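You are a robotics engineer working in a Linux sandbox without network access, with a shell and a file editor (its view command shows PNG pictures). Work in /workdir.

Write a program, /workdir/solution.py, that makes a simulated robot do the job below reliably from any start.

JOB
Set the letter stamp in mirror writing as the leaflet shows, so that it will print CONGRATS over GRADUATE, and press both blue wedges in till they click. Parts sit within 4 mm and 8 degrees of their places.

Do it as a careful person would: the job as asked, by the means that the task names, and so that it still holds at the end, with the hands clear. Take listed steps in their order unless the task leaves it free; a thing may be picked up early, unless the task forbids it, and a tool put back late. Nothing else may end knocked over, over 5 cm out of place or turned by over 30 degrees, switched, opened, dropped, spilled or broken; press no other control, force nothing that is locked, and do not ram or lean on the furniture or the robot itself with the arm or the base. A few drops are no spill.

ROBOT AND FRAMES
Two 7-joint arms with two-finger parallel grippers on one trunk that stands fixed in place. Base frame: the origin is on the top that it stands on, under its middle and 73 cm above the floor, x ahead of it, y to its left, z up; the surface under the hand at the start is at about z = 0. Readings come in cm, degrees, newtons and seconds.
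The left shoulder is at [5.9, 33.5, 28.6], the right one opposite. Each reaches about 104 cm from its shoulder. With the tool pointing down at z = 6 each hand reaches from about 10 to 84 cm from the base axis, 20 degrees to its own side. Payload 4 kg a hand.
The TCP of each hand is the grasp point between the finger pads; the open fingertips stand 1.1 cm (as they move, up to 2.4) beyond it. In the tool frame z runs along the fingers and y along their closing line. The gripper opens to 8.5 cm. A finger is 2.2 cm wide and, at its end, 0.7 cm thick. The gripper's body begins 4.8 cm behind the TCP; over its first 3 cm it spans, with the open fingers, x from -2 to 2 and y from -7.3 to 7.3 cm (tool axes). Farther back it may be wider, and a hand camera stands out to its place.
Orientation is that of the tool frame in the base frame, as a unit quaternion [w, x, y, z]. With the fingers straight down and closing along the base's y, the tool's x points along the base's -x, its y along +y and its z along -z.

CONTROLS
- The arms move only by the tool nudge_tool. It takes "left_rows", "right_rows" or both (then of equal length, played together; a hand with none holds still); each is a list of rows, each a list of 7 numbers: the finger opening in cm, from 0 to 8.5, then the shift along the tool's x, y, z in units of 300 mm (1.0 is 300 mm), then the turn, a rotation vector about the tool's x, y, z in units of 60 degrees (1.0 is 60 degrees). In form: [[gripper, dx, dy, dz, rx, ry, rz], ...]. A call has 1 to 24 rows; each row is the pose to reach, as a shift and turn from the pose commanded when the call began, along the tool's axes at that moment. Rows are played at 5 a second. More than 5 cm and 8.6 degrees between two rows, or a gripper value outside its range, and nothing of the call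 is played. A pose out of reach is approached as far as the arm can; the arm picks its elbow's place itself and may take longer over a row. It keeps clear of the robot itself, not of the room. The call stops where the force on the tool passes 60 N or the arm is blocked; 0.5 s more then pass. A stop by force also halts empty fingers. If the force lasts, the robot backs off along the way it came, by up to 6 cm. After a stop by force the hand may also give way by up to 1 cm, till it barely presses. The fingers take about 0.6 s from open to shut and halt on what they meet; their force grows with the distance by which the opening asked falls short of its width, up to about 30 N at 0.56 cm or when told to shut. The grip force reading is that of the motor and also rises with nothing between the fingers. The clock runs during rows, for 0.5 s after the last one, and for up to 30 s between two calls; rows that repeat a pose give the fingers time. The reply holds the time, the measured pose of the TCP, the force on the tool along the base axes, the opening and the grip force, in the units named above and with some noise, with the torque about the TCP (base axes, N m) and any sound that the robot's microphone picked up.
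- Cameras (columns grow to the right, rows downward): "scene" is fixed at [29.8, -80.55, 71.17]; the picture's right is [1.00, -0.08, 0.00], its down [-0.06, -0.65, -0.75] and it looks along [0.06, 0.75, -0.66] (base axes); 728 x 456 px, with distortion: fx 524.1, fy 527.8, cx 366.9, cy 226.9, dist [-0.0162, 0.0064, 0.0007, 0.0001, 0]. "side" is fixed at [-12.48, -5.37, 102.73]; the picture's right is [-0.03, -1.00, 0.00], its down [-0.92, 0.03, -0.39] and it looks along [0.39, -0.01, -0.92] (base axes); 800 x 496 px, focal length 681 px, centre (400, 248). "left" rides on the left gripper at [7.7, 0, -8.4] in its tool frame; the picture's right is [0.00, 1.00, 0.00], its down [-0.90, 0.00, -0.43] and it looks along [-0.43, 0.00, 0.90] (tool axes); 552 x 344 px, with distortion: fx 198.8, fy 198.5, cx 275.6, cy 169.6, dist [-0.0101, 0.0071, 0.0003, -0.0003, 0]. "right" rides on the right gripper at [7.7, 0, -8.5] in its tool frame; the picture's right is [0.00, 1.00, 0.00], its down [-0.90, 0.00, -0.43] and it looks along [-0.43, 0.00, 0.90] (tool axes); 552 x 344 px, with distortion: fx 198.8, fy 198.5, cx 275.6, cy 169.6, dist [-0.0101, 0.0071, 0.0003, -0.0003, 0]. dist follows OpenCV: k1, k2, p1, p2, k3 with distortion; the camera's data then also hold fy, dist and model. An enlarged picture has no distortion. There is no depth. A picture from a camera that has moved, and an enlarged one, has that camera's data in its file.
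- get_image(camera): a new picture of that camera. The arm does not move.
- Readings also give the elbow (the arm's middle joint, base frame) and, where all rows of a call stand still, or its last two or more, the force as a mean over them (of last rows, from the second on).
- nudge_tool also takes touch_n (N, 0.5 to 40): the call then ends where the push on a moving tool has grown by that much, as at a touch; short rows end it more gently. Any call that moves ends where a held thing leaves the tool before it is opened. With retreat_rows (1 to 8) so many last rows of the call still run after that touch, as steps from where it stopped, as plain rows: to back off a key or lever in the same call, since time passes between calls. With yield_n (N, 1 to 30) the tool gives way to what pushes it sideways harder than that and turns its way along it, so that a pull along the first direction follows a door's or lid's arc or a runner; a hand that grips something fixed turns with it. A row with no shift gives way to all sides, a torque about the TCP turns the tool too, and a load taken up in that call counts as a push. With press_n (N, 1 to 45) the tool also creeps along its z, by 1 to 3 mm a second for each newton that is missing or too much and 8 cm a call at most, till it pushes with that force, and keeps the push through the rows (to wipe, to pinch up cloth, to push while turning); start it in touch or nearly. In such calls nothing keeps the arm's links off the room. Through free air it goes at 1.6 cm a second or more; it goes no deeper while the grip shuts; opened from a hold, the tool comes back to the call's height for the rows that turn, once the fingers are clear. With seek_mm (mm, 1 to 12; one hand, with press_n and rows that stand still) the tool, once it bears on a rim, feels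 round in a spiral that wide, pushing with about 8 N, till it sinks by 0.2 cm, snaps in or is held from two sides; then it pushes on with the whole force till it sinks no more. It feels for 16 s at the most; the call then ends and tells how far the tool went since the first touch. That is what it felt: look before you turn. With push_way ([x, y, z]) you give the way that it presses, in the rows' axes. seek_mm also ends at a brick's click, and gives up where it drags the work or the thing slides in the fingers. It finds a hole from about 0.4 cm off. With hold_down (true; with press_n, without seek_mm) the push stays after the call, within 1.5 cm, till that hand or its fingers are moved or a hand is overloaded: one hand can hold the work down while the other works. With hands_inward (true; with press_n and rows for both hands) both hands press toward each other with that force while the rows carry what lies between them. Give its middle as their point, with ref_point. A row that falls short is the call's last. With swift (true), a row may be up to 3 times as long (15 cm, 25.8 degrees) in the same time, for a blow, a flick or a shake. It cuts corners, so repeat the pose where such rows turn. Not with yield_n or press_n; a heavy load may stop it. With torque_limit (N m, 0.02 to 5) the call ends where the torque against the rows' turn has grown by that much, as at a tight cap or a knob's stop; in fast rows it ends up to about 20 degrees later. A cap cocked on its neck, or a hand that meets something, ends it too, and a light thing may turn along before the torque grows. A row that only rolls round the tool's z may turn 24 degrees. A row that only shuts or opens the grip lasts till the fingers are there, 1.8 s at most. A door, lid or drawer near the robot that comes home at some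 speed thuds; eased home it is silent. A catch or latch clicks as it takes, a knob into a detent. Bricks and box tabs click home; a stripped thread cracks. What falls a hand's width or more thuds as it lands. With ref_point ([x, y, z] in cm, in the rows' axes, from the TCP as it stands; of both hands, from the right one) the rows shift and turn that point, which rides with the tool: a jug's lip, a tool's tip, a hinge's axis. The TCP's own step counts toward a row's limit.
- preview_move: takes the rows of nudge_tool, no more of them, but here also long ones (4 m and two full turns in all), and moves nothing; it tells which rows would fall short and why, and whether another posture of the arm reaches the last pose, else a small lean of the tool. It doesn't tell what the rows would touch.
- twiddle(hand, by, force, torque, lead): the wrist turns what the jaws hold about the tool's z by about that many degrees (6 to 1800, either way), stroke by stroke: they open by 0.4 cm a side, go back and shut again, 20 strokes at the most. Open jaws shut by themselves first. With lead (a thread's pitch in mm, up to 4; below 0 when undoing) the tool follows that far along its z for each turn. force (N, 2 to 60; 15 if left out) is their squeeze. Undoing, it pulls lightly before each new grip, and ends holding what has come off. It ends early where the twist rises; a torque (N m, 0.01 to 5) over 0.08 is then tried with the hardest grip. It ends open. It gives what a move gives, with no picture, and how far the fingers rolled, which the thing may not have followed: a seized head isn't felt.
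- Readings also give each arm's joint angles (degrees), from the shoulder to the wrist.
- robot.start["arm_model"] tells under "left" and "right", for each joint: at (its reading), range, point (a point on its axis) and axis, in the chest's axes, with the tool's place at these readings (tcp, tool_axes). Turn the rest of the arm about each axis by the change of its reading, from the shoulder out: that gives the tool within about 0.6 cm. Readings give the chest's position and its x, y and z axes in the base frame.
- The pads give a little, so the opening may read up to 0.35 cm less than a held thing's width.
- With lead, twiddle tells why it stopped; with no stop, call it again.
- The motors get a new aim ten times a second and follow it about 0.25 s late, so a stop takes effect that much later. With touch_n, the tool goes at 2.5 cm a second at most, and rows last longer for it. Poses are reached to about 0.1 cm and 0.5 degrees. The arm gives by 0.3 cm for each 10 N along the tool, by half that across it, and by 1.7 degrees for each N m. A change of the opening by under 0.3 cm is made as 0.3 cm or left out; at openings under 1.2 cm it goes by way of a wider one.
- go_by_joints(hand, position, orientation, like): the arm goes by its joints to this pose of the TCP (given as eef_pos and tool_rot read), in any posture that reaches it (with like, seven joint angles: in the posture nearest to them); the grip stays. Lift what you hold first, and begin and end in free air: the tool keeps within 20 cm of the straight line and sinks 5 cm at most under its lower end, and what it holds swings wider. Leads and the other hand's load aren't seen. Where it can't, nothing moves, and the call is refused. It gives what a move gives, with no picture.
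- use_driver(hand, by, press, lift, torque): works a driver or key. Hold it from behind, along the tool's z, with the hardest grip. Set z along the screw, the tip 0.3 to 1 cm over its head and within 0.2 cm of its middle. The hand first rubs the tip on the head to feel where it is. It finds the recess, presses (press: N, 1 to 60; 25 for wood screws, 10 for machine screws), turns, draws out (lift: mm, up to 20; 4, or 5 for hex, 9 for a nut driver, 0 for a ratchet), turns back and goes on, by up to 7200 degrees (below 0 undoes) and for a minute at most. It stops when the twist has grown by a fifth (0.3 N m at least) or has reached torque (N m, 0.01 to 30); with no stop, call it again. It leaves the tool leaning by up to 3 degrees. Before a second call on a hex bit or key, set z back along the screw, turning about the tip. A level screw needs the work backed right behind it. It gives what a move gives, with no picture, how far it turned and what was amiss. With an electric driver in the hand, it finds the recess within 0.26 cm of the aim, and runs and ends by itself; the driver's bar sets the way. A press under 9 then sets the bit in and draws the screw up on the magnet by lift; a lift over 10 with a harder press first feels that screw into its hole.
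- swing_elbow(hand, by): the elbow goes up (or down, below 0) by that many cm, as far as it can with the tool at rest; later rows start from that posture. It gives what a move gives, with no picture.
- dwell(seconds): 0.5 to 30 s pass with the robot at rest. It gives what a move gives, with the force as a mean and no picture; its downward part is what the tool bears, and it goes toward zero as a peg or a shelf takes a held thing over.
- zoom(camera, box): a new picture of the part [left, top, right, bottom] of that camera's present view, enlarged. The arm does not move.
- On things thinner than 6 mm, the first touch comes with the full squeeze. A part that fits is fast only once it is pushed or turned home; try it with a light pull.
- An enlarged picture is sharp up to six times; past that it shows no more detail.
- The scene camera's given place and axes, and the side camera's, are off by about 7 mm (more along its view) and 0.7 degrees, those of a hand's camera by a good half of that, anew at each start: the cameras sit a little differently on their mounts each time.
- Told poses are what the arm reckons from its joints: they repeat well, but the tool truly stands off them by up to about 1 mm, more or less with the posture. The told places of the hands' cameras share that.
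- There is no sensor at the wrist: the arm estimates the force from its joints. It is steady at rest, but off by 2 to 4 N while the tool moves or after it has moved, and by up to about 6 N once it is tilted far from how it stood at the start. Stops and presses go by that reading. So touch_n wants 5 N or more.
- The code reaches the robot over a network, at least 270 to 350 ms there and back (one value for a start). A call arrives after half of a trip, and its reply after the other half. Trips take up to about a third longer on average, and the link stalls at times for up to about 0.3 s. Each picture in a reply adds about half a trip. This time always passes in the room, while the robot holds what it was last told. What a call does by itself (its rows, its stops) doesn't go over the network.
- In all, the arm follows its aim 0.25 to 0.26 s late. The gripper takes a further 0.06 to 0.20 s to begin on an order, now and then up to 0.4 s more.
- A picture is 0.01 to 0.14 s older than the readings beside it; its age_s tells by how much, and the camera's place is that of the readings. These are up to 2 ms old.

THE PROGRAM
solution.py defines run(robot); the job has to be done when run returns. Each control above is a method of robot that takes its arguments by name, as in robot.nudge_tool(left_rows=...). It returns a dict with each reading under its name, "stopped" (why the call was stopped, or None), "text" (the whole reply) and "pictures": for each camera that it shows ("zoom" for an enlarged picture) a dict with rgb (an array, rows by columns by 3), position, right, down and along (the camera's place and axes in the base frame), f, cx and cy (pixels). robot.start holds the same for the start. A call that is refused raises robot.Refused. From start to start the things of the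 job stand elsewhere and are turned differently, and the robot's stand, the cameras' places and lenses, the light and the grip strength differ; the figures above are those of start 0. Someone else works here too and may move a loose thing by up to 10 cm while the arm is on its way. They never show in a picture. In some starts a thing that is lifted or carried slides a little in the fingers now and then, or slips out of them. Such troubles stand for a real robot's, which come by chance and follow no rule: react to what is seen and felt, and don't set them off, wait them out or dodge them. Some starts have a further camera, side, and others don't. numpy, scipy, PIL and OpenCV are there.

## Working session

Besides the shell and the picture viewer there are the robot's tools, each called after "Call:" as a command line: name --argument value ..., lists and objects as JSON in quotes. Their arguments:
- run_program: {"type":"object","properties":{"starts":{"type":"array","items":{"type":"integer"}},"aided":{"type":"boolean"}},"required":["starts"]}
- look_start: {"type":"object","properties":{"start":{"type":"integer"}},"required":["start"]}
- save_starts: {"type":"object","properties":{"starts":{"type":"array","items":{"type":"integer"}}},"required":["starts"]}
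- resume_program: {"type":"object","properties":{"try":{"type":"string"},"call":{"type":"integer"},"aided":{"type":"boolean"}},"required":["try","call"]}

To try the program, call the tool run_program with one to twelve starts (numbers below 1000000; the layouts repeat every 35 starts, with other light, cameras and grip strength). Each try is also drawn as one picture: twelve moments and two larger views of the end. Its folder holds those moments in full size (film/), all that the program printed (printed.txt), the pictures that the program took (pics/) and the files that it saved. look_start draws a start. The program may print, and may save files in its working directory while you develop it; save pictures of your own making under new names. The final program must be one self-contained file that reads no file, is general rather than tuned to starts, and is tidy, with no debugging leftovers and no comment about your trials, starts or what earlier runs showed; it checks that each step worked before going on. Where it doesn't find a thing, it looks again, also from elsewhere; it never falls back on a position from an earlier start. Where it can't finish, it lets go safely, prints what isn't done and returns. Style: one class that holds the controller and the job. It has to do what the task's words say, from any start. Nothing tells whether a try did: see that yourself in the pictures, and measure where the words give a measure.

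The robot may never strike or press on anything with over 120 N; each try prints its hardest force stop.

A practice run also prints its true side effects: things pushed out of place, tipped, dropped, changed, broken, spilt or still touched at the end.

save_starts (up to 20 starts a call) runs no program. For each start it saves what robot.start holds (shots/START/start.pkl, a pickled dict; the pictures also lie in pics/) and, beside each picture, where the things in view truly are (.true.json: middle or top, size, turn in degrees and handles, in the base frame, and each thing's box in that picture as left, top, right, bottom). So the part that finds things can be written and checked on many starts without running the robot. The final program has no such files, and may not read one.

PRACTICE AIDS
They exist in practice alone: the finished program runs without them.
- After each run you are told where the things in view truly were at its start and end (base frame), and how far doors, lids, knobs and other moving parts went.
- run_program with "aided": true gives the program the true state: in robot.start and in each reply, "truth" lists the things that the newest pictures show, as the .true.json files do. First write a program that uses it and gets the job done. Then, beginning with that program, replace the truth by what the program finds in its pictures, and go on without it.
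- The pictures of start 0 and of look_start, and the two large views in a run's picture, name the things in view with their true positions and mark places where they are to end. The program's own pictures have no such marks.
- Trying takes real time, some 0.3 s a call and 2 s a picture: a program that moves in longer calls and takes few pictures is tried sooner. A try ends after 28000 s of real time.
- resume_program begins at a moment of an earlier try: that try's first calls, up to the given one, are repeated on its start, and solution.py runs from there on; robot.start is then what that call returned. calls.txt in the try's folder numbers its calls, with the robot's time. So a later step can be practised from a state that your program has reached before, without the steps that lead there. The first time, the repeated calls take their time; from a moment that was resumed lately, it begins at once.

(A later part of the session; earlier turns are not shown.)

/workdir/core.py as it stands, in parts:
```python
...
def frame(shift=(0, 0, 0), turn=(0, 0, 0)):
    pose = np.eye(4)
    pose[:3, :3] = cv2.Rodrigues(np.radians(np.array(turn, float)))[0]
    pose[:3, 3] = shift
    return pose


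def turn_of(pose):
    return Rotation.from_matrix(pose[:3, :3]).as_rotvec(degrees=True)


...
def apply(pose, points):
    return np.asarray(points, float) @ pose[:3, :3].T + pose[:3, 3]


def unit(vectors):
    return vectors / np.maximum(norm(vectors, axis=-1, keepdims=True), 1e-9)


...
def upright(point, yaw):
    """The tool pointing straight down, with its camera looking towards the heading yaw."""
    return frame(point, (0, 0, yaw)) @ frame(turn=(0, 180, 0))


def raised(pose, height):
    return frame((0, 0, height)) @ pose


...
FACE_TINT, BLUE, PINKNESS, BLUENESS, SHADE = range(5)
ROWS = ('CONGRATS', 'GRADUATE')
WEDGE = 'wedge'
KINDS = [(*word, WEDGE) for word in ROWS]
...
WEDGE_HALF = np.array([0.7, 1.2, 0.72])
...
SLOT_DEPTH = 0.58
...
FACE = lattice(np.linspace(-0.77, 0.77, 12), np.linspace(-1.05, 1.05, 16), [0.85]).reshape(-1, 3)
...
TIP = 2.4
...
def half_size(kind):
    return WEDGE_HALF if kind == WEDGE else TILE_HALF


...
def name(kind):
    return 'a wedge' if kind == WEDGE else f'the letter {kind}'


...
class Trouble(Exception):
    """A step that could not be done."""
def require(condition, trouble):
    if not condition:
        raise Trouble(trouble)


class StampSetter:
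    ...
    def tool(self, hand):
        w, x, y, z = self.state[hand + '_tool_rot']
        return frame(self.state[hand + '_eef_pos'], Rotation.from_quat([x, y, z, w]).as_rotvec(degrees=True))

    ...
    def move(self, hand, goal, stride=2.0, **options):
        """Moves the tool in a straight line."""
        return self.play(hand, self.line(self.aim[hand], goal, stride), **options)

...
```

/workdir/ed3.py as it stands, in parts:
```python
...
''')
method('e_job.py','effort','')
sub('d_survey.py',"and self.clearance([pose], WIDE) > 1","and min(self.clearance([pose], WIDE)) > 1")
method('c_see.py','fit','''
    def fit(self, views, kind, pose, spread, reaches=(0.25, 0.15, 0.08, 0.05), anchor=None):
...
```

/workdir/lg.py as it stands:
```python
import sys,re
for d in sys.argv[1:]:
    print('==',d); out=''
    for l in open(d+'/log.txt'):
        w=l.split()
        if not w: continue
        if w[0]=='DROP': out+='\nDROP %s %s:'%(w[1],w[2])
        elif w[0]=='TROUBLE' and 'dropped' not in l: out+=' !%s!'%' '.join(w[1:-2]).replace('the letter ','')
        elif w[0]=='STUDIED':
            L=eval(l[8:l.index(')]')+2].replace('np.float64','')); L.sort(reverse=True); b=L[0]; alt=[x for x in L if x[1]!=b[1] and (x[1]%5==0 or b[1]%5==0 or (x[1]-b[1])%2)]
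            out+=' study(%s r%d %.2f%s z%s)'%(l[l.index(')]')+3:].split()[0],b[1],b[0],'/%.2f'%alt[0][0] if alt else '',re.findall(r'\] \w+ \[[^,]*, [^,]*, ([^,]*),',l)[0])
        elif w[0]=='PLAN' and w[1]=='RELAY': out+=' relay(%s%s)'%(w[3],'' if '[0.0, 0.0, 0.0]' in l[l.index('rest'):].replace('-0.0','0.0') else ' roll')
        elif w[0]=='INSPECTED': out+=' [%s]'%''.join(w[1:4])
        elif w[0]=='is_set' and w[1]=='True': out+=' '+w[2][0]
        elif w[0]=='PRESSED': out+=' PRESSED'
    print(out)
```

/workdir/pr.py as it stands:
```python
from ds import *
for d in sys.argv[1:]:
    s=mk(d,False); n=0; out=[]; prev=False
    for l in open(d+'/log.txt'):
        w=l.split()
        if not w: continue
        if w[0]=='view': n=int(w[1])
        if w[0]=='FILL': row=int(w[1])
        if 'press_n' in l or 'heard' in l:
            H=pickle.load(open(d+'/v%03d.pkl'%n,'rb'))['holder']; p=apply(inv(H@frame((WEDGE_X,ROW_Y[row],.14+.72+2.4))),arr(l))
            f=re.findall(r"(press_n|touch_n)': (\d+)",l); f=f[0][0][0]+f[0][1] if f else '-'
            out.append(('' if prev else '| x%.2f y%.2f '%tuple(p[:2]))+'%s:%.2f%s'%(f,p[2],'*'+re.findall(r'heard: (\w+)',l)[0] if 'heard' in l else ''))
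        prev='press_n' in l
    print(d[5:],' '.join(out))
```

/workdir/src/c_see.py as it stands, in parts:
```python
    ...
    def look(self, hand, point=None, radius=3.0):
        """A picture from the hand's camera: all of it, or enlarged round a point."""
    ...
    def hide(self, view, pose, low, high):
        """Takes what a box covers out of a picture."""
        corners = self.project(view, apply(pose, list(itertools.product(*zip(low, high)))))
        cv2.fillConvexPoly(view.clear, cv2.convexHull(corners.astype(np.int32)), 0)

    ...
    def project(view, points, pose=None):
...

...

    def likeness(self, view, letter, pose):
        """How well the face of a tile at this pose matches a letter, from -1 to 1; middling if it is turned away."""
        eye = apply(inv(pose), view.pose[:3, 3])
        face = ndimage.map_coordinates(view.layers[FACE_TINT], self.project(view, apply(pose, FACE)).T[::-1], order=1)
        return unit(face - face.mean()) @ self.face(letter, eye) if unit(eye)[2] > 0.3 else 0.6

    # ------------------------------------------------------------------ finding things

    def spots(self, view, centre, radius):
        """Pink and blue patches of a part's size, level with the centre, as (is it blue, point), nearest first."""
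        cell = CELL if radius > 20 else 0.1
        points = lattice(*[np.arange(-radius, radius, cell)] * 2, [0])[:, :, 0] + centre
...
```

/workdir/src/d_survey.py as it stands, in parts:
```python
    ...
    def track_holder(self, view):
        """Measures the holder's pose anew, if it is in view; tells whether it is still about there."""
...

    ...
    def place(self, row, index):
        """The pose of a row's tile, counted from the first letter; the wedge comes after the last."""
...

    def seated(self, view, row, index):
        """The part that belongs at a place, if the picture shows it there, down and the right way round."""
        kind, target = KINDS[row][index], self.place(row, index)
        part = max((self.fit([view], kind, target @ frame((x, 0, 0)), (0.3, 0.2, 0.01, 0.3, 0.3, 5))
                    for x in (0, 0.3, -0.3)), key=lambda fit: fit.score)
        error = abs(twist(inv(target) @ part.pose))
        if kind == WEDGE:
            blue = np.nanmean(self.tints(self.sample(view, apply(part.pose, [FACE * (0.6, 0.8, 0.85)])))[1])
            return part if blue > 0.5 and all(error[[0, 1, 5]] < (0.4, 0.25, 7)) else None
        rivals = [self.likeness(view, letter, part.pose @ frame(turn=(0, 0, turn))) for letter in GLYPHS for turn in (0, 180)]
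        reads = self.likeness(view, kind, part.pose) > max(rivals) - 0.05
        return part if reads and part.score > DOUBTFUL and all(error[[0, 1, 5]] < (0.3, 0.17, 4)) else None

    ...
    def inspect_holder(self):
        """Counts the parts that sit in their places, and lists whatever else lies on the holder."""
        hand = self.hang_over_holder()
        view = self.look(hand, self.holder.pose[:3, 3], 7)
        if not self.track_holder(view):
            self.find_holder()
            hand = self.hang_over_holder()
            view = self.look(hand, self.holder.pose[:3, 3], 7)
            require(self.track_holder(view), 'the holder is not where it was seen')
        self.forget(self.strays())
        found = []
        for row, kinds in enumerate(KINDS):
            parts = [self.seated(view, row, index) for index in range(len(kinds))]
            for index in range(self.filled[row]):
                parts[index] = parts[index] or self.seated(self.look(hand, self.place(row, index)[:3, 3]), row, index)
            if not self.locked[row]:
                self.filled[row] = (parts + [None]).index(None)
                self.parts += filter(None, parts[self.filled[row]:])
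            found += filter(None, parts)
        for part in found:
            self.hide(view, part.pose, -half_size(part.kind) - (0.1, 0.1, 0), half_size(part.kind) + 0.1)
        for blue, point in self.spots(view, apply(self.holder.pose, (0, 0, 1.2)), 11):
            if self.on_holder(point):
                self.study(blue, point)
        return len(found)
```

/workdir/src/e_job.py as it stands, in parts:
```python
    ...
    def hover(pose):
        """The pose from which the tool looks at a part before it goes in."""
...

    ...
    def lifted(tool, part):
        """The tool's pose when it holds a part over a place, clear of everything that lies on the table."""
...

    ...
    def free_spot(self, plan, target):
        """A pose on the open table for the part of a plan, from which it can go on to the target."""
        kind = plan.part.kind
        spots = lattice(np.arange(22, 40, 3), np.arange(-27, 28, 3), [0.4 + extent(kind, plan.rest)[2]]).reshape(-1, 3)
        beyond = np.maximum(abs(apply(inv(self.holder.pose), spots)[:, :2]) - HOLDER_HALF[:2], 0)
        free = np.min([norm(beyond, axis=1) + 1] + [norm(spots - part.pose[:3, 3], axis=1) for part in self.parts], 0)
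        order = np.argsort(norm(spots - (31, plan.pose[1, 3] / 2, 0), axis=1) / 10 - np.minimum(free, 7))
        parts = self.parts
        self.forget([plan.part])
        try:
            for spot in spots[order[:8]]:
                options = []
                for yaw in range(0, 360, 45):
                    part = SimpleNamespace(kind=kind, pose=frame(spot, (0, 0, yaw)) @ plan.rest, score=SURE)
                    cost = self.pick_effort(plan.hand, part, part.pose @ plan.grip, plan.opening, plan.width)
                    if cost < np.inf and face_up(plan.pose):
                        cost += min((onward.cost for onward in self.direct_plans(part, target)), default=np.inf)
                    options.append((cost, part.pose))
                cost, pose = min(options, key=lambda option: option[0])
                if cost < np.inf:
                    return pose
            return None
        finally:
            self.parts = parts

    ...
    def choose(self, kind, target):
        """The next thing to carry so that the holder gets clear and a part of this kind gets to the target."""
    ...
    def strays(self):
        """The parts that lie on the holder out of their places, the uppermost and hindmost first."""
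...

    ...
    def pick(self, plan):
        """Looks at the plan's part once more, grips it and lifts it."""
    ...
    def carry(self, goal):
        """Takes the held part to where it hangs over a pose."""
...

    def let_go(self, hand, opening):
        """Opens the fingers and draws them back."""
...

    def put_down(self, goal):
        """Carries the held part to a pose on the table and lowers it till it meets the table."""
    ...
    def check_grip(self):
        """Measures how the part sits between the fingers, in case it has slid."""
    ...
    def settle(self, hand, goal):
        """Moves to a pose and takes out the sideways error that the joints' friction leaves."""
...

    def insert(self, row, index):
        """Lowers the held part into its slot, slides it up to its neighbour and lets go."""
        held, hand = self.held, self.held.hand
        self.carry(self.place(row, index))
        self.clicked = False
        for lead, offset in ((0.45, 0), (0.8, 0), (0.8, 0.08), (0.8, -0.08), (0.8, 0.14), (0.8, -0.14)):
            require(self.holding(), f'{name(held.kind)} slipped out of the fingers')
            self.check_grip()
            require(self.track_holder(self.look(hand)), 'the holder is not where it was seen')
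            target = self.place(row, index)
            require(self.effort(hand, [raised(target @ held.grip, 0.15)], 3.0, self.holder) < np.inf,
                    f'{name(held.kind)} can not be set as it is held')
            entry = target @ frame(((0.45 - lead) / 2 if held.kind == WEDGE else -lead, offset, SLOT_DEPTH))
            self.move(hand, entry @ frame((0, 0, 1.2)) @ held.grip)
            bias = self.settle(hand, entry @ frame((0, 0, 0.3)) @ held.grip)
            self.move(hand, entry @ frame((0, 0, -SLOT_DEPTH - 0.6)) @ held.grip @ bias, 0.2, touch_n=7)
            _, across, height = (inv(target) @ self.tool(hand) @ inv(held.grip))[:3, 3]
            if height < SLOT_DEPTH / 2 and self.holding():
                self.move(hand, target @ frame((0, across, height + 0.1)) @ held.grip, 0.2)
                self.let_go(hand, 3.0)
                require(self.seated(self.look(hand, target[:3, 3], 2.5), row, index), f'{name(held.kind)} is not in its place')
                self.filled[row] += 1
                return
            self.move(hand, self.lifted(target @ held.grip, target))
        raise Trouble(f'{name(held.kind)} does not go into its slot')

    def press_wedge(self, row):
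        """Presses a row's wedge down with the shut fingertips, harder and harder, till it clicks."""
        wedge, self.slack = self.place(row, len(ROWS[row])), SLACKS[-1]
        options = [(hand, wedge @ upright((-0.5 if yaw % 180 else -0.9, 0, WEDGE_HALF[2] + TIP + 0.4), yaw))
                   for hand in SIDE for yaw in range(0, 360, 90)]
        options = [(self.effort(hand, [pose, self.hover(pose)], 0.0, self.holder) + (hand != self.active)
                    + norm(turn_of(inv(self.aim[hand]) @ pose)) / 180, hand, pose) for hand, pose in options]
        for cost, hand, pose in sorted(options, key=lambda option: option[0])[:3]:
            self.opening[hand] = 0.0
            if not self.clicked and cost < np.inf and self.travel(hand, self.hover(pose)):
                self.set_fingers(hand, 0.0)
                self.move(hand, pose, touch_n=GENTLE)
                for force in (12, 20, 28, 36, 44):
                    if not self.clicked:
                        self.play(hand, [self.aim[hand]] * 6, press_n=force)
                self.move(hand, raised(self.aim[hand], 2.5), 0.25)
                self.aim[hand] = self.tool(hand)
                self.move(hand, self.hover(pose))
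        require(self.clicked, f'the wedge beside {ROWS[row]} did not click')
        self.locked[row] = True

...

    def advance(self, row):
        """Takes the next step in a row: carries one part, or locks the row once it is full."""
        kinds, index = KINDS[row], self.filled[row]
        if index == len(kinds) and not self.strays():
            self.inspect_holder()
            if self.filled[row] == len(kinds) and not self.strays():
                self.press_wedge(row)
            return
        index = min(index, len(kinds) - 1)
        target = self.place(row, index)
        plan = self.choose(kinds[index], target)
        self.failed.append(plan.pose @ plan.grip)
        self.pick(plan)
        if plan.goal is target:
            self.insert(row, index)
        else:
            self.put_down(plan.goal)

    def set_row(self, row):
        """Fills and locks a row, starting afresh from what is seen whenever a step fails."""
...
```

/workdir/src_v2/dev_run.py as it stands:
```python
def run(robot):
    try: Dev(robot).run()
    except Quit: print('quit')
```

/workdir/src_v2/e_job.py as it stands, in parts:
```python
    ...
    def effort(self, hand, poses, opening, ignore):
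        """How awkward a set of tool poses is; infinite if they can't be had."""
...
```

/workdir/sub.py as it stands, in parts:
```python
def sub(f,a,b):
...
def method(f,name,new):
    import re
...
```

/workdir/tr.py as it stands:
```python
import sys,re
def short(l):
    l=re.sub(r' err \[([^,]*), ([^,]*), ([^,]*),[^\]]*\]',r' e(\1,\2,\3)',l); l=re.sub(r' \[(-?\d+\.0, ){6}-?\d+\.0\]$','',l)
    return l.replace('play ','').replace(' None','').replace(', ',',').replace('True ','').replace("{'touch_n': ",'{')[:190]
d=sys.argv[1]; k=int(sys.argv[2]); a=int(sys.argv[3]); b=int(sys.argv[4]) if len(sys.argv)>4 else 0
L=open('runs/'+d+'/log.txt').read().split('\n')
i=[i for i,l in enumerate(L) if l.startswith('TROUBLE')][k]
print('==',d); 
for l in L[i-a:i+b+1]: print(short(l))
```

```bash
cd /workdir && cp -r src src_v3 && cat > ed4.py <<'EOF'
from sub import *
method('c_see.py','likeness','''
    def likeness(self, view, letter, pose):
        """How well a tile at this pose shows its letter, from -1 to 1; from behind, how blank its back is."""
        eye = apply(inv(pose), view.pose[:3, 3])
        facing = unit(eye)[2]
        pixels = self.project(view, apply(pose, FACE * (1, 1, 1 if facing > 0 else -0.85)))
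        face = ndimage.map_coordinates(view.layers[FACE_TINT], pixels.T[::-1], order=1)
        if facing > 0.3:
            return unit(face - face.mean()) @ self.face(letter, eye)
        return max(0.75 - face.std() / 60, 0) if facing < -0.3 else 0.6
''')
method('e_job.py','insert','''
    def insert(self, row, index):
        """Lowers the held part into its slot, slides a tile up to its neighbour and lets go."""
        held, hand, tile = self.held, self.held.hand, self.held.kind != WEDGE
        self.carry(self.place(row, index))
        self.clicked = False
        for lead, offset in ((0.45, 0), (0.8, 0), (0.8, 0.08), (0.8, -0.08), (0.8, 0.14), (0.8, -0.14)):
            require(self.holding(), f'{name(held.kind)} slipped out of the fingers')
            self.check_grip()
            require(self.track_holder(self.look(hand)), 'the holder is not where it was seen')
            target = self.place(row, index)
            require(self.effort(hand, [raised(target @ held.grip, 0.15)], 3.0, self.holder) < np.inf,
                    f'{name(held.kind)} can not be set as it is held')
            entry = target @ frame((-lead if tile else (0.45 - lead) / 2, offset, SLOT_DEPTH))
            self.move(hand, entry @ frame((0, 0, 1.2)) @ held.grip)
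            bias = self.settle(hand, entry @ frame((0, 0, 0.3)) @ held.grip)
            self.move(hand, entry @ frame((0, 0, -SLOT_DEPTH - 0.6)) @ held.grip @ bias, 0.2, touch_n=7)
            _, across, height = (inv(target) @ self.tool(hand) @ inv(held.grip))[:3, 3]
            self.locked[row] = self.clicked and not tile
            if self.locked[row] or (height < SLOT_DEPTH / 2 and self.holding()):
                if tile:
                    self.move(hand, target @ frame((0, across, height + 0.1)) @ held.grip, 0.2)
                self.let_go(hand, 3.0)
                require(self.locked[row] or self.seated(self.look(hand, target[:3, 3], 2.5), row, index),
                        f'{name(held.kind)} is not in its place')
                self.filled[row] += 1
                return
            self.move(hand, self.lifted(target @ held.grip, target))
            require(self.holding(0.15), f'{name(held.kind)} sits askew between the fingers')
        raise Trouble(f'{name(held.kind)} does not go into its slot')
''')
method('e_job.py','holding','''
    def holding(self, tolerance=0.35):
        return -tolerance - 0.05 < self.state[self.held.hand + '_grip_width'] - self.held.width < 0.2
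''')
sub('e_job.py','''        options = [(hand, wedge @ upright((-0.5 if yaw % 180 else -0.9, 0, WEDGE_HALF[2] + TIP + 0.4), yaw))
                   for hand in SIDE for yaw in range(0, 360, 90)]
        options = [(self.effort(hand, [pose, self.hover(pose)], 0.0, self.holder) + (hand != self.active)
                    + norm(turn_of(inv(self.aim[hand]) @ pose)) / 180, hand, pose) for hand, pose in options]
''','''        options = []
        for hand, yaw in itertools.product(SIDE, range(0, 360, 90)):
            pose = wedge @ upright((-0.7 if yaw % 180 else -0.9, 0, WEDGE_HALF[2] + TIP + 0.4), yaw)
            cost = (self.effort(hand, [pose, self.hover(pose)], 0.0, self.holder) + (hand != self.active)
                    + norm(turn_of(inv(self.aim[hand]) @ pose)) / 180 + yaw % 180 / 45)
            options.append((cost, hand, pose))
''')
method('e_job.py','advance','''
    def advance(self, row):
        """Takes the next step in a row: carries one part, or locks the row once it is full."""
        kinds = KINDS[row]
        if self.filled[row] == len(kinds) and not self.strays():
            self.press_wedge(row)
            return
        if self.filled[row] == len(ROWS[row]):
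            self.inspect_holder()
        index = min(self.filled[row], len(kinds) - 1)
        target = self.place(row, index)
        plan = self.choose(kinds[index], target)
        self.failed.append(plan.pose @ plan.grip)
        self.pick(plan)
        if plan.goal is target:
            self.insert(row, index)
        else:
            self.put_down(plan.goal)
''')
sub('d_survey.py','''            if not self.locked[row]:
                self.filled[row] = (parts + [None]).index(None)
                self.parts += filter(None, parts[self.filled[row]:])
            found += filter(None, parts)
        for part in found:
            self.hide(view, part.pose, -half_size(part.kind) - (0.1, 0.1, 0), half_size(part.kind) + 0.1)
''','''            if not self.locked[row]:
                self.filled[row] = (parts + [None]).index(None)
                self.parts += filter(None, parts[self.filled[row]:])
            found += filter(None, parts)
            for index, part in enumerate(parts):
                if part or self.locked[row]:
                    half = half_size(kinds[index]) + (0.1, 0.1, 0.05)
                    self.hide(view, part.pose if part else self.place(row, index), -half, half)
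''')
EOF
python3 ed4.py && grep -n "self.clicked" src/*.py
```

```text
src/b_move.py:23:        self.clicked = False
src/b_move.py:47:            self.clicked |= any(sound in str(reply.get('heard')) for sound in ('click', 'snap'))
src/e_job.py:217:        self.clicked = False
src/e_job.py:230:            self.locked[row] = self.clicked and not tile
src/e_job.py:254:            if not self.clicked and cost < np.inf and self.travel(hand, self.hover(pose)):
src/e_job.py:258:                    if not self.clicked:
src/e_job.py:263:        require(self.clicked, f'the wedge beside {ROWS[row]} did not click')
```

```bash
cd /workdir && cat > ed4.py <<'EOF'
from sub import *
sub('e_job.py','''    def holding(self, tolerance=0.35):
        return -tolerance - 0.05 < self''','''    def holding(self, give=0.4):
        return -give < self''')
sub('e_job.py','self.holding(0.15)','self.holding(0.2)')
sub('e_job.py','''        if self.filled[row] == len(kinds) and not self.strays():
            self.press_wedge(row)
            return
        if self.filled[row] == len(ROWS[row]):
            self.inspect_holder()
''','''        if self.filled[row] == len(ROWS[row]):
            self.inspect_holder()
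        if self.filled[row] == len(kinds) and not self.strays():
            self.press_wedge(row)
            return
''')
sub('d_survey.py','''                    half = half_size(kinds[index]) + (0.1, 0.1, 0.05)
                    self.hide(view, part.pose if part else self.place(row, index), -half, half)
''','''                    half = half_size(kinds[index])
                    self.hide(view, part.pose if part else self.place(row, index), -half - (0.1, 0.1, 0), half + 0.1)
''')
EOF
python3 ed4.py && ./build.sh dev_run.py && tail -3 solution.py
```

```text
    except Exception as e: log(traceback.format_exc()); print('CRASH',repr(e)[:150],[x.name for x in traceback.extract_tb(e.__traceback__)][-3:])
def run(robot):
    guard(Dev(robot).run)
```

Call:
run_program --starts '[15,16,17,18,19,21,22,23]'

```text
start 15: the program ran to its end; ended at 693 s after 424 calls; force stops 0; side effects: none; picture: runs/020_start15/film.png
truly, at the start (base frame, cm): stamp holder middle [34.7, 3.5, 1.2], turned -90.0 degrees; letter c tile middle [23.6, 19.1, 1.3], turned -71.0 degrees; letter o tile middle [37.8, 16.5, 1.3], turned 58.0 degrees; letter n tile middle [32.5, 36.7, 0.9], turned 81.0 degrees; letter g tile middle [43.2, -33.9, 0.9], turned -96.0 degrees; letter r tile middle [42.2, -9.7, 1.3], turned -3.0 degrees; letter a tile middle [19.9, -26.4, 1.1], turned -29.0 degrees; letter t tile middle [3.7, -17.6, 0.9], turned -12.0 degrees; letter s tile middle [5.8, -9.8, 0.9], turned -58.0 degrees; letter g tile middle [47.8, -24.4, 0.9], turned 49.0 degrees; letter r tile middle [14.5, -7.8, 0.9], turned 29.0 degrees; letter a tile middle [28.2, -25.3, 1.3], turned -22.0 degrees; letter d tile middle [34.7, 28.9, 1.3], turned 58.0 degrees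; letter u tile middle [27.0, 14.8, 1.3], turned -33.0 degrees; letter a tile middle [43.3, 11.4, 1.1], turned -52.0 degrees; letter t tile middle [26.3, 30.6, 1.3], turned 117.0 degrees
truly, at the end (base frame, cm): stamp holder middle [34.8, 3.3, 1.2], turned -90.0 degrees; letter c tile middle [37.0, -3.8, 2.2], turned -90.0 degrees; letter o tile middle [37.1, -2.0, 2.2], turned 90.0 degrees; letter n tile middle [37.1, -0.2, 2.2], turned 90.0 degrees; letter g tile middle [37.1, 1.6, 2.2], turned -90.0 degrees; letter r tile middle [37.1, 3.4, 2.2], turned -90.0 degrees; letter a tile middle [32.6, 5.2, 2.2], turned -90.0 degrees; letter t tile middle [32.7, 7.0, 2.2], turned -90.0 degrees; letter s tile middle [37.1, 8.8, 2.2], turned -90.0 degrees; letter g tile middle [32.5, -3.8, 2.2], turned -90.0 degrees; letter r tile middle [32.6, -2.0, 2.2], turned -90.0 degrees; letter a tile middle [32.5, -0.2, 2.2], turned -90.0 degrees; letter d tile middle [32.6, 1.6, 2.2], turned -90.0 degrees; letter u tile middle [32.6, 3.4, 2.2], turned -90.0 degrees; letter a tile middle [37.1, 5.2, 2.2], turned -90.0 degrees; letter t tile middle [37.1, 7.0, 2.2], turned -90.0 degrees
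Both rows are set and locked.

start 16: the program ran to its end; ended at 846 s after 499 calls; force stops 0; side effects: none; picture: runs/020_start16/film.png
truly, at the start (base frame, cm): stamp holder middle [34.7, -6.5, 1.2], turned -90.0 degrees; letter c tile middle [29.3, 26.2, 1.1], turned -25.0 degrees; letter o tile middle [29.7, 12.4, 1.3], turned -125.0 degrees; letter n tile middle [21.7, -10.4, 1.3], turned -33.0 degrees; letter g tile middle [45.6, -20.0, 0.9], turned 84.0 degrees; letter r tile middle [48.3, -26.1, 0.9], turned 163.0 degrees; letter a tile middle [31.3, -19.8, 1.3], turned -93.0 degrees; letter t tile middle [20.4, -21.3, 1.2], turned -75.0 degrees; letter s tile middle [14.2, -19.6, 0.9], turned -79.0 degrees; letter g tile middle [41.7, -25.3, 1.3], turned 102.0 degrees; letter r tile middle [25.5, -37.2, 1.3], turned 49.0 degrees; letter a tile middle [20.8, -36.5, 1.3], turned -54.0 degrees; letter d tile middle [22.7, 3.1, 1.3], turned -176.0 degrees; letter u tile middle [43.2, -13.3, 1.2], turned 24.0 degrees; letter a tile middle [27.2, -1.4, 1.3], turned 64.0 degrees; letter t tile middle [35.4, 13.4, 1.3], turned -170.0 degrees
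truly, at the end (base frame, cm): stamp holder middle [34.7, -6.6, 1.2], turned -90.0 degrees; letter c tile middle [37.0, -13.7, 2.2], turned -90.0 degrees; letter o tile middle [37.0, -11.8, 2.2], turned -90.0 degrees; letter n tile middle [37.0, -10.0, 2.2], turned -90.0 degrees; letter g tile middle [32.5, -13.7, 2.2], turned -90.0 degrees; letter r tile middle [36.9, -6.4, 2.2], turned -90.0 degrees; letter a tile middle [36.9, -4.6, 2.2], turned -90.0 degrees; letter t tile middle [32.4, -2.9, 2.2], turned -90.0 degrees; letter s tile middle [37.0, -1.0, 2.2], turned -90.0 degrees; letter g tile middle [36.9, -8.2, 2.2], turned -90.0 degrees; letter r tile middle [32.4, -11.9, 2.2], turned -90.0 degrees; letter a tile middle [32.4, -4.7, 2.2], turned -90.0 degrees; letter d tile middle [32.4, -8.3, 2.2], turned -90.0 degrees; letter u tile middle [32.4, -6.5, 2.2], turned -90.0 degrees; letter a tile middle [32.5, -10.1, 2.2], turned -90.0 degrees; letter t tile middle [36.9, -2.8, 2.2], turned -90.0 degrees
298 the letter T did not get to its place
646 the holder is not where it was seen
732 the letter T is not where it was seen
Both rows are set and locked.

start 17: the program ran to its end; ended at 1041 s after 548 calls; force stops 0; side effects: none; picture: runs/020_start17/film.png
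truly, at the start (base frame, cm): stamp holder middle [29.7, 8.5, 1.2], turned -90.0 degrees; letter c tile middle [15.9, 12.6, 1.3], turned -100.0 degrees; letter o tile middle [17.2, 33.7, 1.3], turned 156.0 degrees; letter n tile middle [28.6, 41.7, 1.1], turned -60.0 degrees; letter g tile middle [42.9, -20.4, 0.9], turned -104.0 degrees; letter r tile middle [31.6, -25.7, 0.9], turned 13.0 degrees; letter a tile middle [21.8, -20.6, 1.3], turned 76.0 degrees; letter t tile middle [27.2, -19.0, 1.3], turned 67.0 degrees; letter s tile middle [19.8, -8.6, 1.3], turned -80.0 degrees; letter g tile middle [42.3, -3.1, 0.9], turned -157.0 degrees; letter r tile middle [24.1, -12.8, 1.3], turned 20.0 degrees; letter a tile middle [7.1, -6.9, 0.9], turned -60.0 degrees; letter d tile middle [14.5, 19.8, 0.9], turned -164.0 degrees; letter u tile middle [38.2, 21.2, 1.2], turned 67.0 degrees; letter a tile middle [38.6, 39.1, 1.0], turned -176.0 degrees; letter t tile middle [19.8, 22.0, 1.3], turned 109.0 degrees
truly, at the end (base frame, cm): stamp holder middle [29.7, 8.3, 1.2], turned -90.0 degrees; letter c tile middle [31.9, 1.2, 2.2], turned -90.0 degrees; letter o tile middle [31.9, 3.0, 2.2], turned -90.0 degrees; letter n tile middle [32.0, 4.8, 2.2], turned -90.0 degrees; letter g tile middle [27.4, 1.2, 2.2], turned -90.0 degrees; letter r tile middle [32.0, 8.4, 2.2], turned -90.0 degrees; letter a tile middle [31.9, 10.2, 2.2], turned -90.0 degrees; letter t tile middle [32.0, 12.0, 2.2], turned -90.0 degrees; letter s tile middle [32.0, 13.8, 2.2], turned -90.0 degrees; letter g tile middle [32.0, 6.6, 2.2], turned -90.0 degrees; letter r tile middle [27.4, 3.0, 2.2], turned -90.0 degrees; letter a tile middle [27.5, 4.8, 2.2], turned -90.0 degrees;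 letter d tile middle [27.4, 6.6, 2.2], turned -90.0 degrees; letter u tile middle [27.5, 8.4, 2.2], turned -90.0 degrees; letter a tile middle [27.5, 10.2, 2.2], turned -90.0 degrees; letter t tile middle [27.5, 12.0, 2.2], turned -90.0 degrees
421 a wedge did not get to its place
Both rows are set and locked.

start 18: the program ran to its end; ended at 703 s after 432 calls; force stops 0; side effects: none; picture: runs/020_start18/film.png
truly, at the start (base frame, cm): stamp holder middle [35.1, -5.4, 1.2], turned -91.0 degrees; letter c tile middle [39.4, 11.7, 1.3], turned -76.0 degrees; letter o tile middle [29.3, 18.3, 1.3], turned -59.0 degrees; letter n tile middle [31.2, 24.8, 1.3], turned 160.0 degrees; letter g tile middle [43.3, -19.4, 1.1], turned 12.0 degrees; letter r tile middle [41.3, -27.3, 1.3], turned -170.0 degrees; letter a tile middle [22.3, -34.6, 1.3], turned 61.0 degrees; letter t tile middle [19.7, -25.8, 1.1], turned 110.0 degrees; letter s tile middle [12.6, -24.8, 0.9], turned -102.0 degrees; letter g tile middle [37.5, -25.4, 1.3], turned 14.0 degrees; letter r tile middle [30.8, -21.6, 1.3], turned -113.0 degrees; letter a tile middle [29.7, -30.5, 1.3], turned 41.0 degrees; letter d tile middle [43.4, -10.4, 1.2], turned 118.0 degrees; letter u tile middle [40.8, 25.1, 1.3], turned -50.0 degrees; letter a tile middle [20.7, 5.9, 1.1], turned -41.0 degrees; letter t tile middle [26.3, 10.7, 1.3], turned -77.0 degrees
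truly, at the end (base frame, cm): stamp holder middle [35.0, -5.5, 1.2], turned -91.0 degrees; letter c tile middle [37.1, -12.7, 2.2], turned -91.0 degrees; letter o tile middle [37.1, -10.9, 2.2], turned -91.0 degrees; letter n tile middle [37.2, -9.1, 2.2], turned 89.0 degrees; letter g tile middle [32.6, -12.6, 2.2], turned -91.0 degrees; letter r tile middle [32.7, -10.8, 2.2], turned -91.0 degrees; letter a tile middle [32.8, -3.6, 2.2], turned -91.0 degrees; letter t tile middle [32.8, -1.8, 2.2], turned -91.0 degrees; letter s tile middle [37.4, -0.1, 2.2], turned -91.0 degrees; letter g tile middle [37.2, -7.3, 2.2], turned -91.0 degrees; letter r tile middle [37.2, -5.5, 2.2], turned -91.0 degrees; letter a tile middle [32.7, -9.0, 2.2], turned -91.0 degrees; letter d tile middle [32.8, -7.2, 2.2], turned -91.0 degrees; letter u tile middle [32.8, -5.4, 2.2], turned -91.0 degrees; letter a tile middle [37.3, -3.7, 2.2], turned -91.0 degrees; letter t tile middle [37.3, -1.9, 2.2], turned -91.0 degrees
319 the letter S did not stay between the fingers
400 the letter G did not stay between the fingers
Both rows are set and locked.

start 19: the program ran to its end; ended at 736 s after 418 calls; force stops 0; side effects: none; picture: runs/020_start19/film.png
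truly, at the start (base frame, cm): stamp holder middle [41.3, 13.7, 1.2], turned -125.0 degrees; letter c tile middle [26.0, 35.8, 1.3], turned 72.0 degrees; letter o tile middle [34.0, 32.5, 1.3], turned 69.0 degrees; letter n tile middle [40.8, 33.8, 1.3], turned 160.0 degrees; letter g tile middle [46.6, -9.3, 0.9], turned -131.0 degrees; letter r tile middle [48.4, -0.3, 0.9], turned 1.0 degrees; letter a tile middle [20.8, 2.5, 1.3], turned -13.0 degrees; letter t tile middle [29.3, -0.1, 1.3], turned 92.0 degrees; letter s tile middle [27.2, -14.0, 1.3], turned 156.0 degrees; letter g tile middle [34.8, -17.8, 1.3], turned 130.0 degrees; letter r tile middle [20.1, -2.0, 1.1], turned 124.0 degrees; letter a tile middle [20.1, -14.0, 1.1], turned 54.0 degrees; letter d tile middle [38.5, 46.1, 1.1], turned 80.0 degrees; letter u tile middle [36.9, 39.7, 1.3], turned 14.0 degrees; letter a tile middle [24.4, 22.9, 1.3], turned 58.0 degrees; letter t tile middle [21.8, 35.7, 1.3], turned 4.0 degrees
truly, at the end (base frame, cm): stamp holder middle [41.4, 13.8, 1.2], turned -125.0 degrees; letter c tile middle [39.2, 6.6, 2.2], turned -125.0 degrees; letter o tile middle [40.2, 8.1, 2.2], turned 55.0 degrees; letter n tile middle [41.2, 9.6, 2.2], turned -125.0 degrees; letter g tile middle [35.5, 9.3, 2.2], turned -125.0 degrees; letter r tile middle [43.3, 12.6, 2.2], turned -125.0 degrees; letter a tile middle [37.6, 12.2, 2.2], turned -125.0 degrees; letter t tile middle [45.4, 15.5, 2.2], turned -125.0 degrees; letter s tile middle [46.4, 17.0, 2.2], turned -125.0 degrees; letter g tile middle [42.3, 11.1, 2.2], turned -125.0 degrees; letter r tile middle [36.5, 10.7, 2.2], turned -125.0 degrees; letter a tile middle [44.4, 14.0, 2.2], turned -125.0 degrees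; letter d tile middle [38.6, 13.7, 2.2], turned -125.0 degrees; letter u tile middle [39.7, 15.2, 2.2], turned -125.0 degrees; letter a tile middle [40.7, 16.7, 2.2], turned -125.0 degrees; letter t tile middle [41.7, 18.1, 2.2], turned -125.0 degrees
Both rows are set and locked.

start 21: the program ran to its end; ended at 934 s after 540 calls; force stops 0; side effects: none; picture: runs/020_start21/film.png
truly, at the start (base frame, cm): stamp holder middle [36.0, 17.9, 1.2], turned -177.0 degrees; letter c tile middle [24.4, 40.9, 1.1], turned -127.0 degrees; letter o tile middle [38.5, 4.1, 1.1], turned -172.0 degrees; letter n tile middle [18.4, 36.1, 1.3], turned -91.0 degrees; letter g tile middle [41.6, -4.0, 0.9], turned 44.0 degrees; letter r tile middle [32.7, -25.0, 1.1], turned 23.0 degrees; letter a tile middle [24.5, -1.0, 1.3], turned 115.0 degrees; letter t tile middle [14.5, -11.9, 0.9], turned 32.0 degrees; letter s tile middle [6.9, -6.5, 0.9], turned 100.0 degrees; letter g tile middle [42.6, -17.5, 0.9], turned 159.0 degrees; letter r tile middle [14.9, -20.3, 1.1], turned 166.0 degrees; letter a tile middle [24.1, -7.5, 1.3], turned 162.0 degrees; letter d tile middle [37.4, 30.0, 1.3], turned -50.0 degrees; letter u tile middle [33.9, 3.0, 1.3], turned 79.0 degrees; letter a tile middle [14.7, 34.4, 0.9], turned 2.0 degrees; letter t tile middle [18.9, 19.5, 1.3], turned 100.0 degrees
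truly, at the end (base frame, cm): stamp holder middle [36.0, 17.8, 1.2], turned -177.0 degrees; letter c tile middle [29.0, 15.1, 2.2], turned -177.0 degrees; letter o tile middle [30.8, 15.2, 2.2], turned -177.0 degrees; letter n tile middle [32.6, 15.3, 2.2], turned 3.0 degrees; letter g tile middle [28.7, 19.6, 2.2], turned -177.0 degrees; letter r tile middle [30.5, 19.7, 2.2], turned -177.0 degrees; letter a tile middle [38.0, 15.6, 2.2], turned -177.0 degrees; letter t tile middle [39.8, 15.7, 2.2], turned -177.0 degrees; letter s tile middle [41.6, 15.9, 2.1], turned -177.0 degrees; letter g tile middle [34.4, 15.4, 2.2], turned -177.0 degrees; letter r tile middle [36.2, 15.6, 2.2], turned -177.0 degrees; letter a tile middle [32.3, 19.8, 2.2], turned -177.0 degrees; letter d tile middle [34.1, 19.9, 2.2], turned -177.0 degrees; letter u tile middle [35.9, 20.0, 2.2], turned -177.0 degrees; letter a tile middle [37.7, 20.1, 2.2], turned -177.0 degrees; letter t tile middle [39.5, 20.2, 2.2], turned -176.0 degrees
217 the letter N did not stay between the fingers
596 the hand did not get to the letter D
640 the hand did not get to the letter D
Both rows are set and locked.

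start 22: the program ran to its end; ended at 686 s after 423 calls; force stops 0; side effects: none; picture: runs/020_start22/film.png
truly, at the start (base frame, cm): stamp holder middle [34.7, 3.5, 1.2], turned -90.0 degrees; letter c tile middle [21.0, 18.1, 1.3], turned -61.0 degrees; letter o tile middle [23.8, 12.6, 1.3], turned 14.0 degrees; letter n tile middle [22.7, 7.3, 1.3], turned -73.0 degrees; letter g tile middle [47.7, -6.8, 0.9], turned -13.0 degrees; letter r tile middle [41.7, -13.9, 1.3], turned -95.0 degrees; letter a tile middle [12.1, -9.2, 0.9], turned 92.0 degrees; letter t tile middle [21.9, -8.3, 1.3], turned -150.0 degrees; letter s tile middle [9.4, -19.0, 0.9], turned -148.0 degrees; letter g tile middle [41.2, -23.4, 1.3], turned -92.0 degrees; letter r tile middle [31.2, -18.0, 1.3], turned 115.0 degrees; letter a tile middle [25.7, -5.6, 1.3], turned 180.0 degrees; letter d tile middle [42.6, 22.1, 1.3], turned 36.0 degrees; letter u tile middle [43.6, 0.7, 1.1], turned 92.0 degrees; letter a tile middle [31.0, 19.3, 1.3], turned 125.0 degrees; letter t tile middle [44.0, 16.3, 1.1], turned -65.0 degrees
truly, at the end (base frame, cm): stamp holder middle [34.8, 3.4, 1.2], turned -90.0 degrees; letter c tile middle [37.1, -3.7, 2.2], turned -90.0 degrees; letter o tile middle [37.1, -1.9, 2.2], turned 90.0 degrees; letter n tile middle [37.1, -0.1, 2.2], turned -90.0 degrees; letter g tile middle [32.5, -3.8, 2.2], turned -90.0 degrees; letter r tile middle [37.0, 3.5, 2.2], turned -90.0 degrees; letter a tile middle [32.6, -0.2, 2.2], turned -90.0 degrees; letter t tile middle [37.0, 7.1, 2.2], turned -90.0 degrees; letter s tile middle [37.0, 8.9, 2.2], turned -90.0 degrees; letter g tile middle [37.0, 1.7, 2.2], turned -90.0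 degrees; letter r tile middle [32.6, -2.0, 2.2], turned -90.0 degrees; letter a tile middle [37.0, 5.3, 2.2], turned -90.0 degrees; letter d tile middle [32.6, 1.6, 2.2], turned -90.0 degrees; letter u tile middle [32.5, 3.4, 2.2], turned -90.0 degrees; letter a tile middle [32.5, 5.2, 2.2], turned -90.0 degrees; letter t tile middle [32.5, 7.0, 2.2], turned -90.0 degrees
Both rows are set and locked.

start 23: the program ran to its end; ended at 1240 s after 682 calls; force stops 0; side effects: none; picture: runs/020_start23/film.png
truly, at the start (base frame, cm): stamp holder middle [39.6, 10.4, 1.2], turned -179.0 degrees; letter c tile middle [24.7, 18.5, 1.3], turned 11.0 degrees; letter o tile middle [42.9, 36.5, 1.1], turned -170.0 degrees; letter n tile middle [33.3, 36.1, 1.1], turned -104.0 degrees; letter g tile middle [46.7, -6.2, 0.9], turned -173.0 degrees; letter r tile middle [41.2, -26.9, 1.3], turned 168.0 degrees; letter a tile middle [29.9, -27.3, 1.3], turned -158.0 degrees; letter t tile middle [18.8, -16.0, 0.9], turned -2.0 degrees; letter s tile middle [28.7, -20.4, 1.3], turned 91.0 degrees; letter g tile middle [41.4, -14.6, 1.3], turned -180.0 degrees; letter r tile middle [22.4, -19.4, 1.3], turned 77.0 degrees; letter a tile middle [24.1, -2.5, 1.3], turned -129.0 degrees; letter d tile middle [41.8, 28.0, 1.3], turned 48.0 degrees; letter u tile middle [20.2, 13.8, 1.2], turned 44.0 degrees; letter a tile middle [20.8, 2.8, 1.3], turned 178.0 degrees; letter t tile middle [39.7, 36.1, 1.1], turned -6.0 degrees
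truly, at the end (base frame, cm): stamp holder middle [39.6, 10.5, 1.2], turned -179.0 degrees; letter c tile middle [32.5, 8.1, 2.2], turned -179.0 degrees; letter o tile middle [34.3, 8.2, 2.2], turned 1.0 degrees; letter n tile middle [36.1, 8.2, 2.2], turned -179.0 degrees; letter g tile middle [32.4, 12.6, 2.2], turned -179.0 degrees; letter r tile middle [39.7, 8.3, 2.2], turned -179.0 degrees; letter a tile middle [36.0, 12.7, 2.2], turned -179.0 degrees; letter t tile middle [43.4, 8.4, 2.2], turned -179.0 degrees; letter s tile middle [45.2, 8.4, 2.2], turned -179.0 degrees; letter g tile middle [37.9, 8.3, 2.2], turned -179.0 degrees; letter r tile middle [34.2, 12.6, 2.2], turned -179.0 degrees; letter a tile middle [41.4, 12.8, 2.2], turned -179.0 degrees; letter d tile middle [37.8, 12.7, 2.2], turned -179.0 degrees; letter u tile middle [39.6, 12.7, 2.2], turned -179.0 degrees; letter a tile middle [41.5, 8.3, 2.2], turned -179.0 degrees; letter t tile middle [43.2, 12.9, 2.2], turned -179.0 degrees
393 the hand did not get to the letter R
419 the hand did not get to the letter R
442 the hand did not get to the letter R
767 the hand did not get to the letter U
795 no way was found to grip the letter U
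Both rows are set and locked.
```

```bash
cd /workdir && python3 lg.py runs/020_start*; python3 pr.py runs/020_start* | cut -c1-200; for k in 0 1 2 3 4; do python3 tr.py 020_start23 $k 5; done
```

```text
== runs/020_start15
 C O N G R A T S [8[8,0]] w PRESSED G R A D U A T E [17[9,8]] w PRESSED [18[9,9]]
== runs/020_start16
 C O N G R A !T did not get to its place! study(T r2 0.65 z2.49) [6[6,0]] relay(T roll) study(T r0 0.91/0.53 z1.1) T S [8[8,0]] G R A D U !the holder is not where it was seen! study(A r0 0.85/0.52 z1.09) [14[9,5]] A !T is not where it was seen! [15[9,6]] T E [17[9,8]] w PRESSED [18[9,9]]
== runs/020_start17
 C O N G R A T S [8[8,0]] !a wedge did not get to its place! study(wedge r3 0.70 z2.25) [8[8,0]] study(wedge r3 0.75 z2.28) [8[8,0]] relay(wedge roll) study(wedge r3 0.72/0.63 z1.05) [8[8,0]] relay(G) G R A D U relay(A) A T E [17[9,8]] relay(wedge roll) study(wedge r0 0.87/0.62 z1.03) [17[9,8]] w PRESSED [18[9,9]]
== runs/020_start18
 C O N G R A T !S did not stay between the fingers! [7[7,0]] S [8[8,0]] !G did not stay between the fingers! [9[9,0]] G R A D U A T E [17[9,8]] [18[9,9]]
== runs/020_start19
 C O N G R A T S [8[8,0]] w PRESSED G R A D U A T E [17[9,8]] w PRESSED [18[9,9]]
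== runs/020_start21
 C O relay(N) !N did not stay between the fingers! [2[2,0]] N G R A T S [8[8,0]] w PRESSED G relay(R) R A !the hand did not get to D! [12[9,3]] !the hand did not get to D! [12[9,3]] relay(D) D U relay(A) A T E [17[9,8]] w PRESSED [18[9,9]]
== runs/020_start22
 C O N G R A T S [8[8,0]] w PRESSED G R A D U A T E [17[9,8]] w PRESSED [18[9,9]]
== runs/020_start23
 C relay(T) relay(O) O N G !the hand did not get to R! [4[4,0]] !the hand did not get to R! [4[4,0]] !the hand did not get to R! [4[4,0]] R A T S [8[8,0]] w PRESSED G R A D !the hand did not get to U! [13[9,4]] !no way was found to grip U! [13[9,4]] U A T E [17[9,8]] w PRESSED [18[9,9]]
020_start15 | x-0.90 y0.01 p12:-0.17*snap | x-0.91 y0.03 p12:-0.13*snap
020_start16 | x-0.60 y-0.12 t7:-0.61*snap | x-0.92 y0.08 p12:-0.04*snap
020_start17 | x-0.45 y0.07 t7:-0.74*snap | x-1.07 y-0.04 p12:-0.05*snap
020_start18 | x-0.47 y-0.01 t7:-0.72*snap | x-0.28 y-0.02 t7:-0.68*snap
020_start19 | x-0.93 y0.08 p12:-0.23*snap | x-0.88 y0.04 p12:-0.06*snap
020_start21 | x-0.94 y0.03 p12:-0.37*snap | x-0.99 y0.03 p12:-0.35*snap
020_start22 | x-0.82 y0.00 p12:-0.09*snap | x-0.88 y0.01 p12:-0.06*snap
020_start23 | x-0.95 y-0.03 p12:-0.34*snap | x-0.99 y0.02 p12:-0.34*snap
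== 020_start23
DONE G 70.034
FILL 0 R t 376.0
right 36 t 386.1 at [21.54,-57.98,24.81] e(-0.46,-0.04,0.19) F [0.9,0.0,-0.4] w 2.96 
PLAN direct left R [22.31,-19.46,0.9,0.96,0.37,76.88] s0.87 v1.00 cost 0.367 grip [-0.3,0.0,2.53,0.0,-0.0,0.0] open 3.3 slack 0 rest [0.0,0.0,0.0] 9.8s
left 28 False t 393.3 at [33.76,4.24,16.91] e(-26.06,-5.52,-8.94) F [-0.4,1.5,0.2] w 3.29 
TROUBLE the hand did not get to the letter R t 393.3
== 020_start23
PREVIEW right hand would fall short: row 18,19,20,21,22 (row 18: joint 1 at its end (1 is at the shoulder); short by 1.9 cm and 1.0 degrees; another posture of the arm reaches the last pose)
INFEASIBLE right 0.872 [0.08,0.0,2.65,0.0,12.0,0.0]
right 1 t 411.9 at [21.6,-57.95,24.83] e(-0.4,-0.07,0.17) F [0.4,-0.3,-0.5] w 3.29 
PLAN direct left R [22.31,-19.46,0.9,0.96,0.37,76.88] s0.87 v1.00 cost 0.967 grip [-0.92,0.0,2.65,0.0,-12.0,0.0] open 2.9 slack 0 rest [0.0,0.0,0.0] 11.7s
left 31 False t 419.4 at [34.25,9.45,18.8] e(-34.34,-4.79,-3.61) F [-0.7,1.0,-0.9] w 2.92 
TROUBLE the hand did not get to the letter R t 419.4
== 020_start23
PREVIEW right hand would fall short: row 18,19,20,21,22 (row 18: joint 1 at its end (1 is at the shoulder); short by 1.9 cm and 1.0 degrees; another posture of the arm reaches the last pose)
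INFEASIBLE right 0.872 [0.08,0.0,2.65,0.0,12.0,0.0]
right 1 t 435.2 at [21.6,-57.95,24.83] e(-0.4,-0.07,0.17) F [0.4,-0.5,-0.2] w 3.29 
PLAN direct left R [22.31,-19.46,0.9,0.96,0.37,76.88] s0.87 v1.00 cost 0.968 grip [0.08,0.0,2.65,0.0,12.0,0.0] open 2.9 slack 0 rest [0.0,0.0,0.0] 9.6s
left 30 False t 442.8 at [32.36,-1.18,14.49] e(-17.37,-5.43,-10.27) F [0.4,0.0,-0.3] w 2.92 
TROUBLE the hand did not get to the letter R t 442.8
== 020_start23
INFEASIBLE right 1.255 [0.08,0.0,2.65,0.0,12.0,0.0]
PREVIEW right hand would fall short: row 7,8,9,10,11,12,13,14,15,16,17,18,19,20,21 (row 7: joint 1 at its end (1 is at the shoulder); short by 7.2 cm and 4.0 degrees; another posture of the 
INFEASIBLE right 1.359 [0.08,-0.0,2.65,18.82,-0.0,179.01]
PLAN direct right U [20.13,13.87,0.92,-6.2,-12.4,43.38] s0.87 v1.00 cost 1.459 grip [0.44,-0.0,2.65,37.42,-0.0,176.07] open 3.3 slack 0 rest [0.0,0.0,0.0] 14.4s
right 37 False t 767.0 at [32.53,-9.87,18.27] e(-9.35,28.48,-3.0) F [-2.1,-1.9,-0.7] w 3.29 
TROUBLE the hand did not get to the letter U t 767.0
== 020_start23
INFEASIBLE right 0.481 [0.45,-0.0,2.33,0.0,-0.0,180.0]
PREVIEW right hand would fall short: row 7,8,9,10,11,12,13,14,15,16,17 (row 7: joint 1 at its end (1 is at the shoulder); short by 6.5 cm and 3.0 degrees; another posture of the arm reaches 
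INFEASIBLE right 0.482 [-0.45,0.0,2.33,0.0,-0.0,180.0]
PREVIEW right hand would fall short: row 8,9,10,11,12,13,14,15,16,17,18,19,20,21,22 (row 8: joint 1 at its end (1 is at the shoulder); short by 10.8 cm and 5.0 degrees; another posture of th
INFEASIBLE right 0.495 [-0.0,-0.45,2.47,11.77,-11.77,89.44]
TROUBLE no way was found to grip the letter U t 795.3
```

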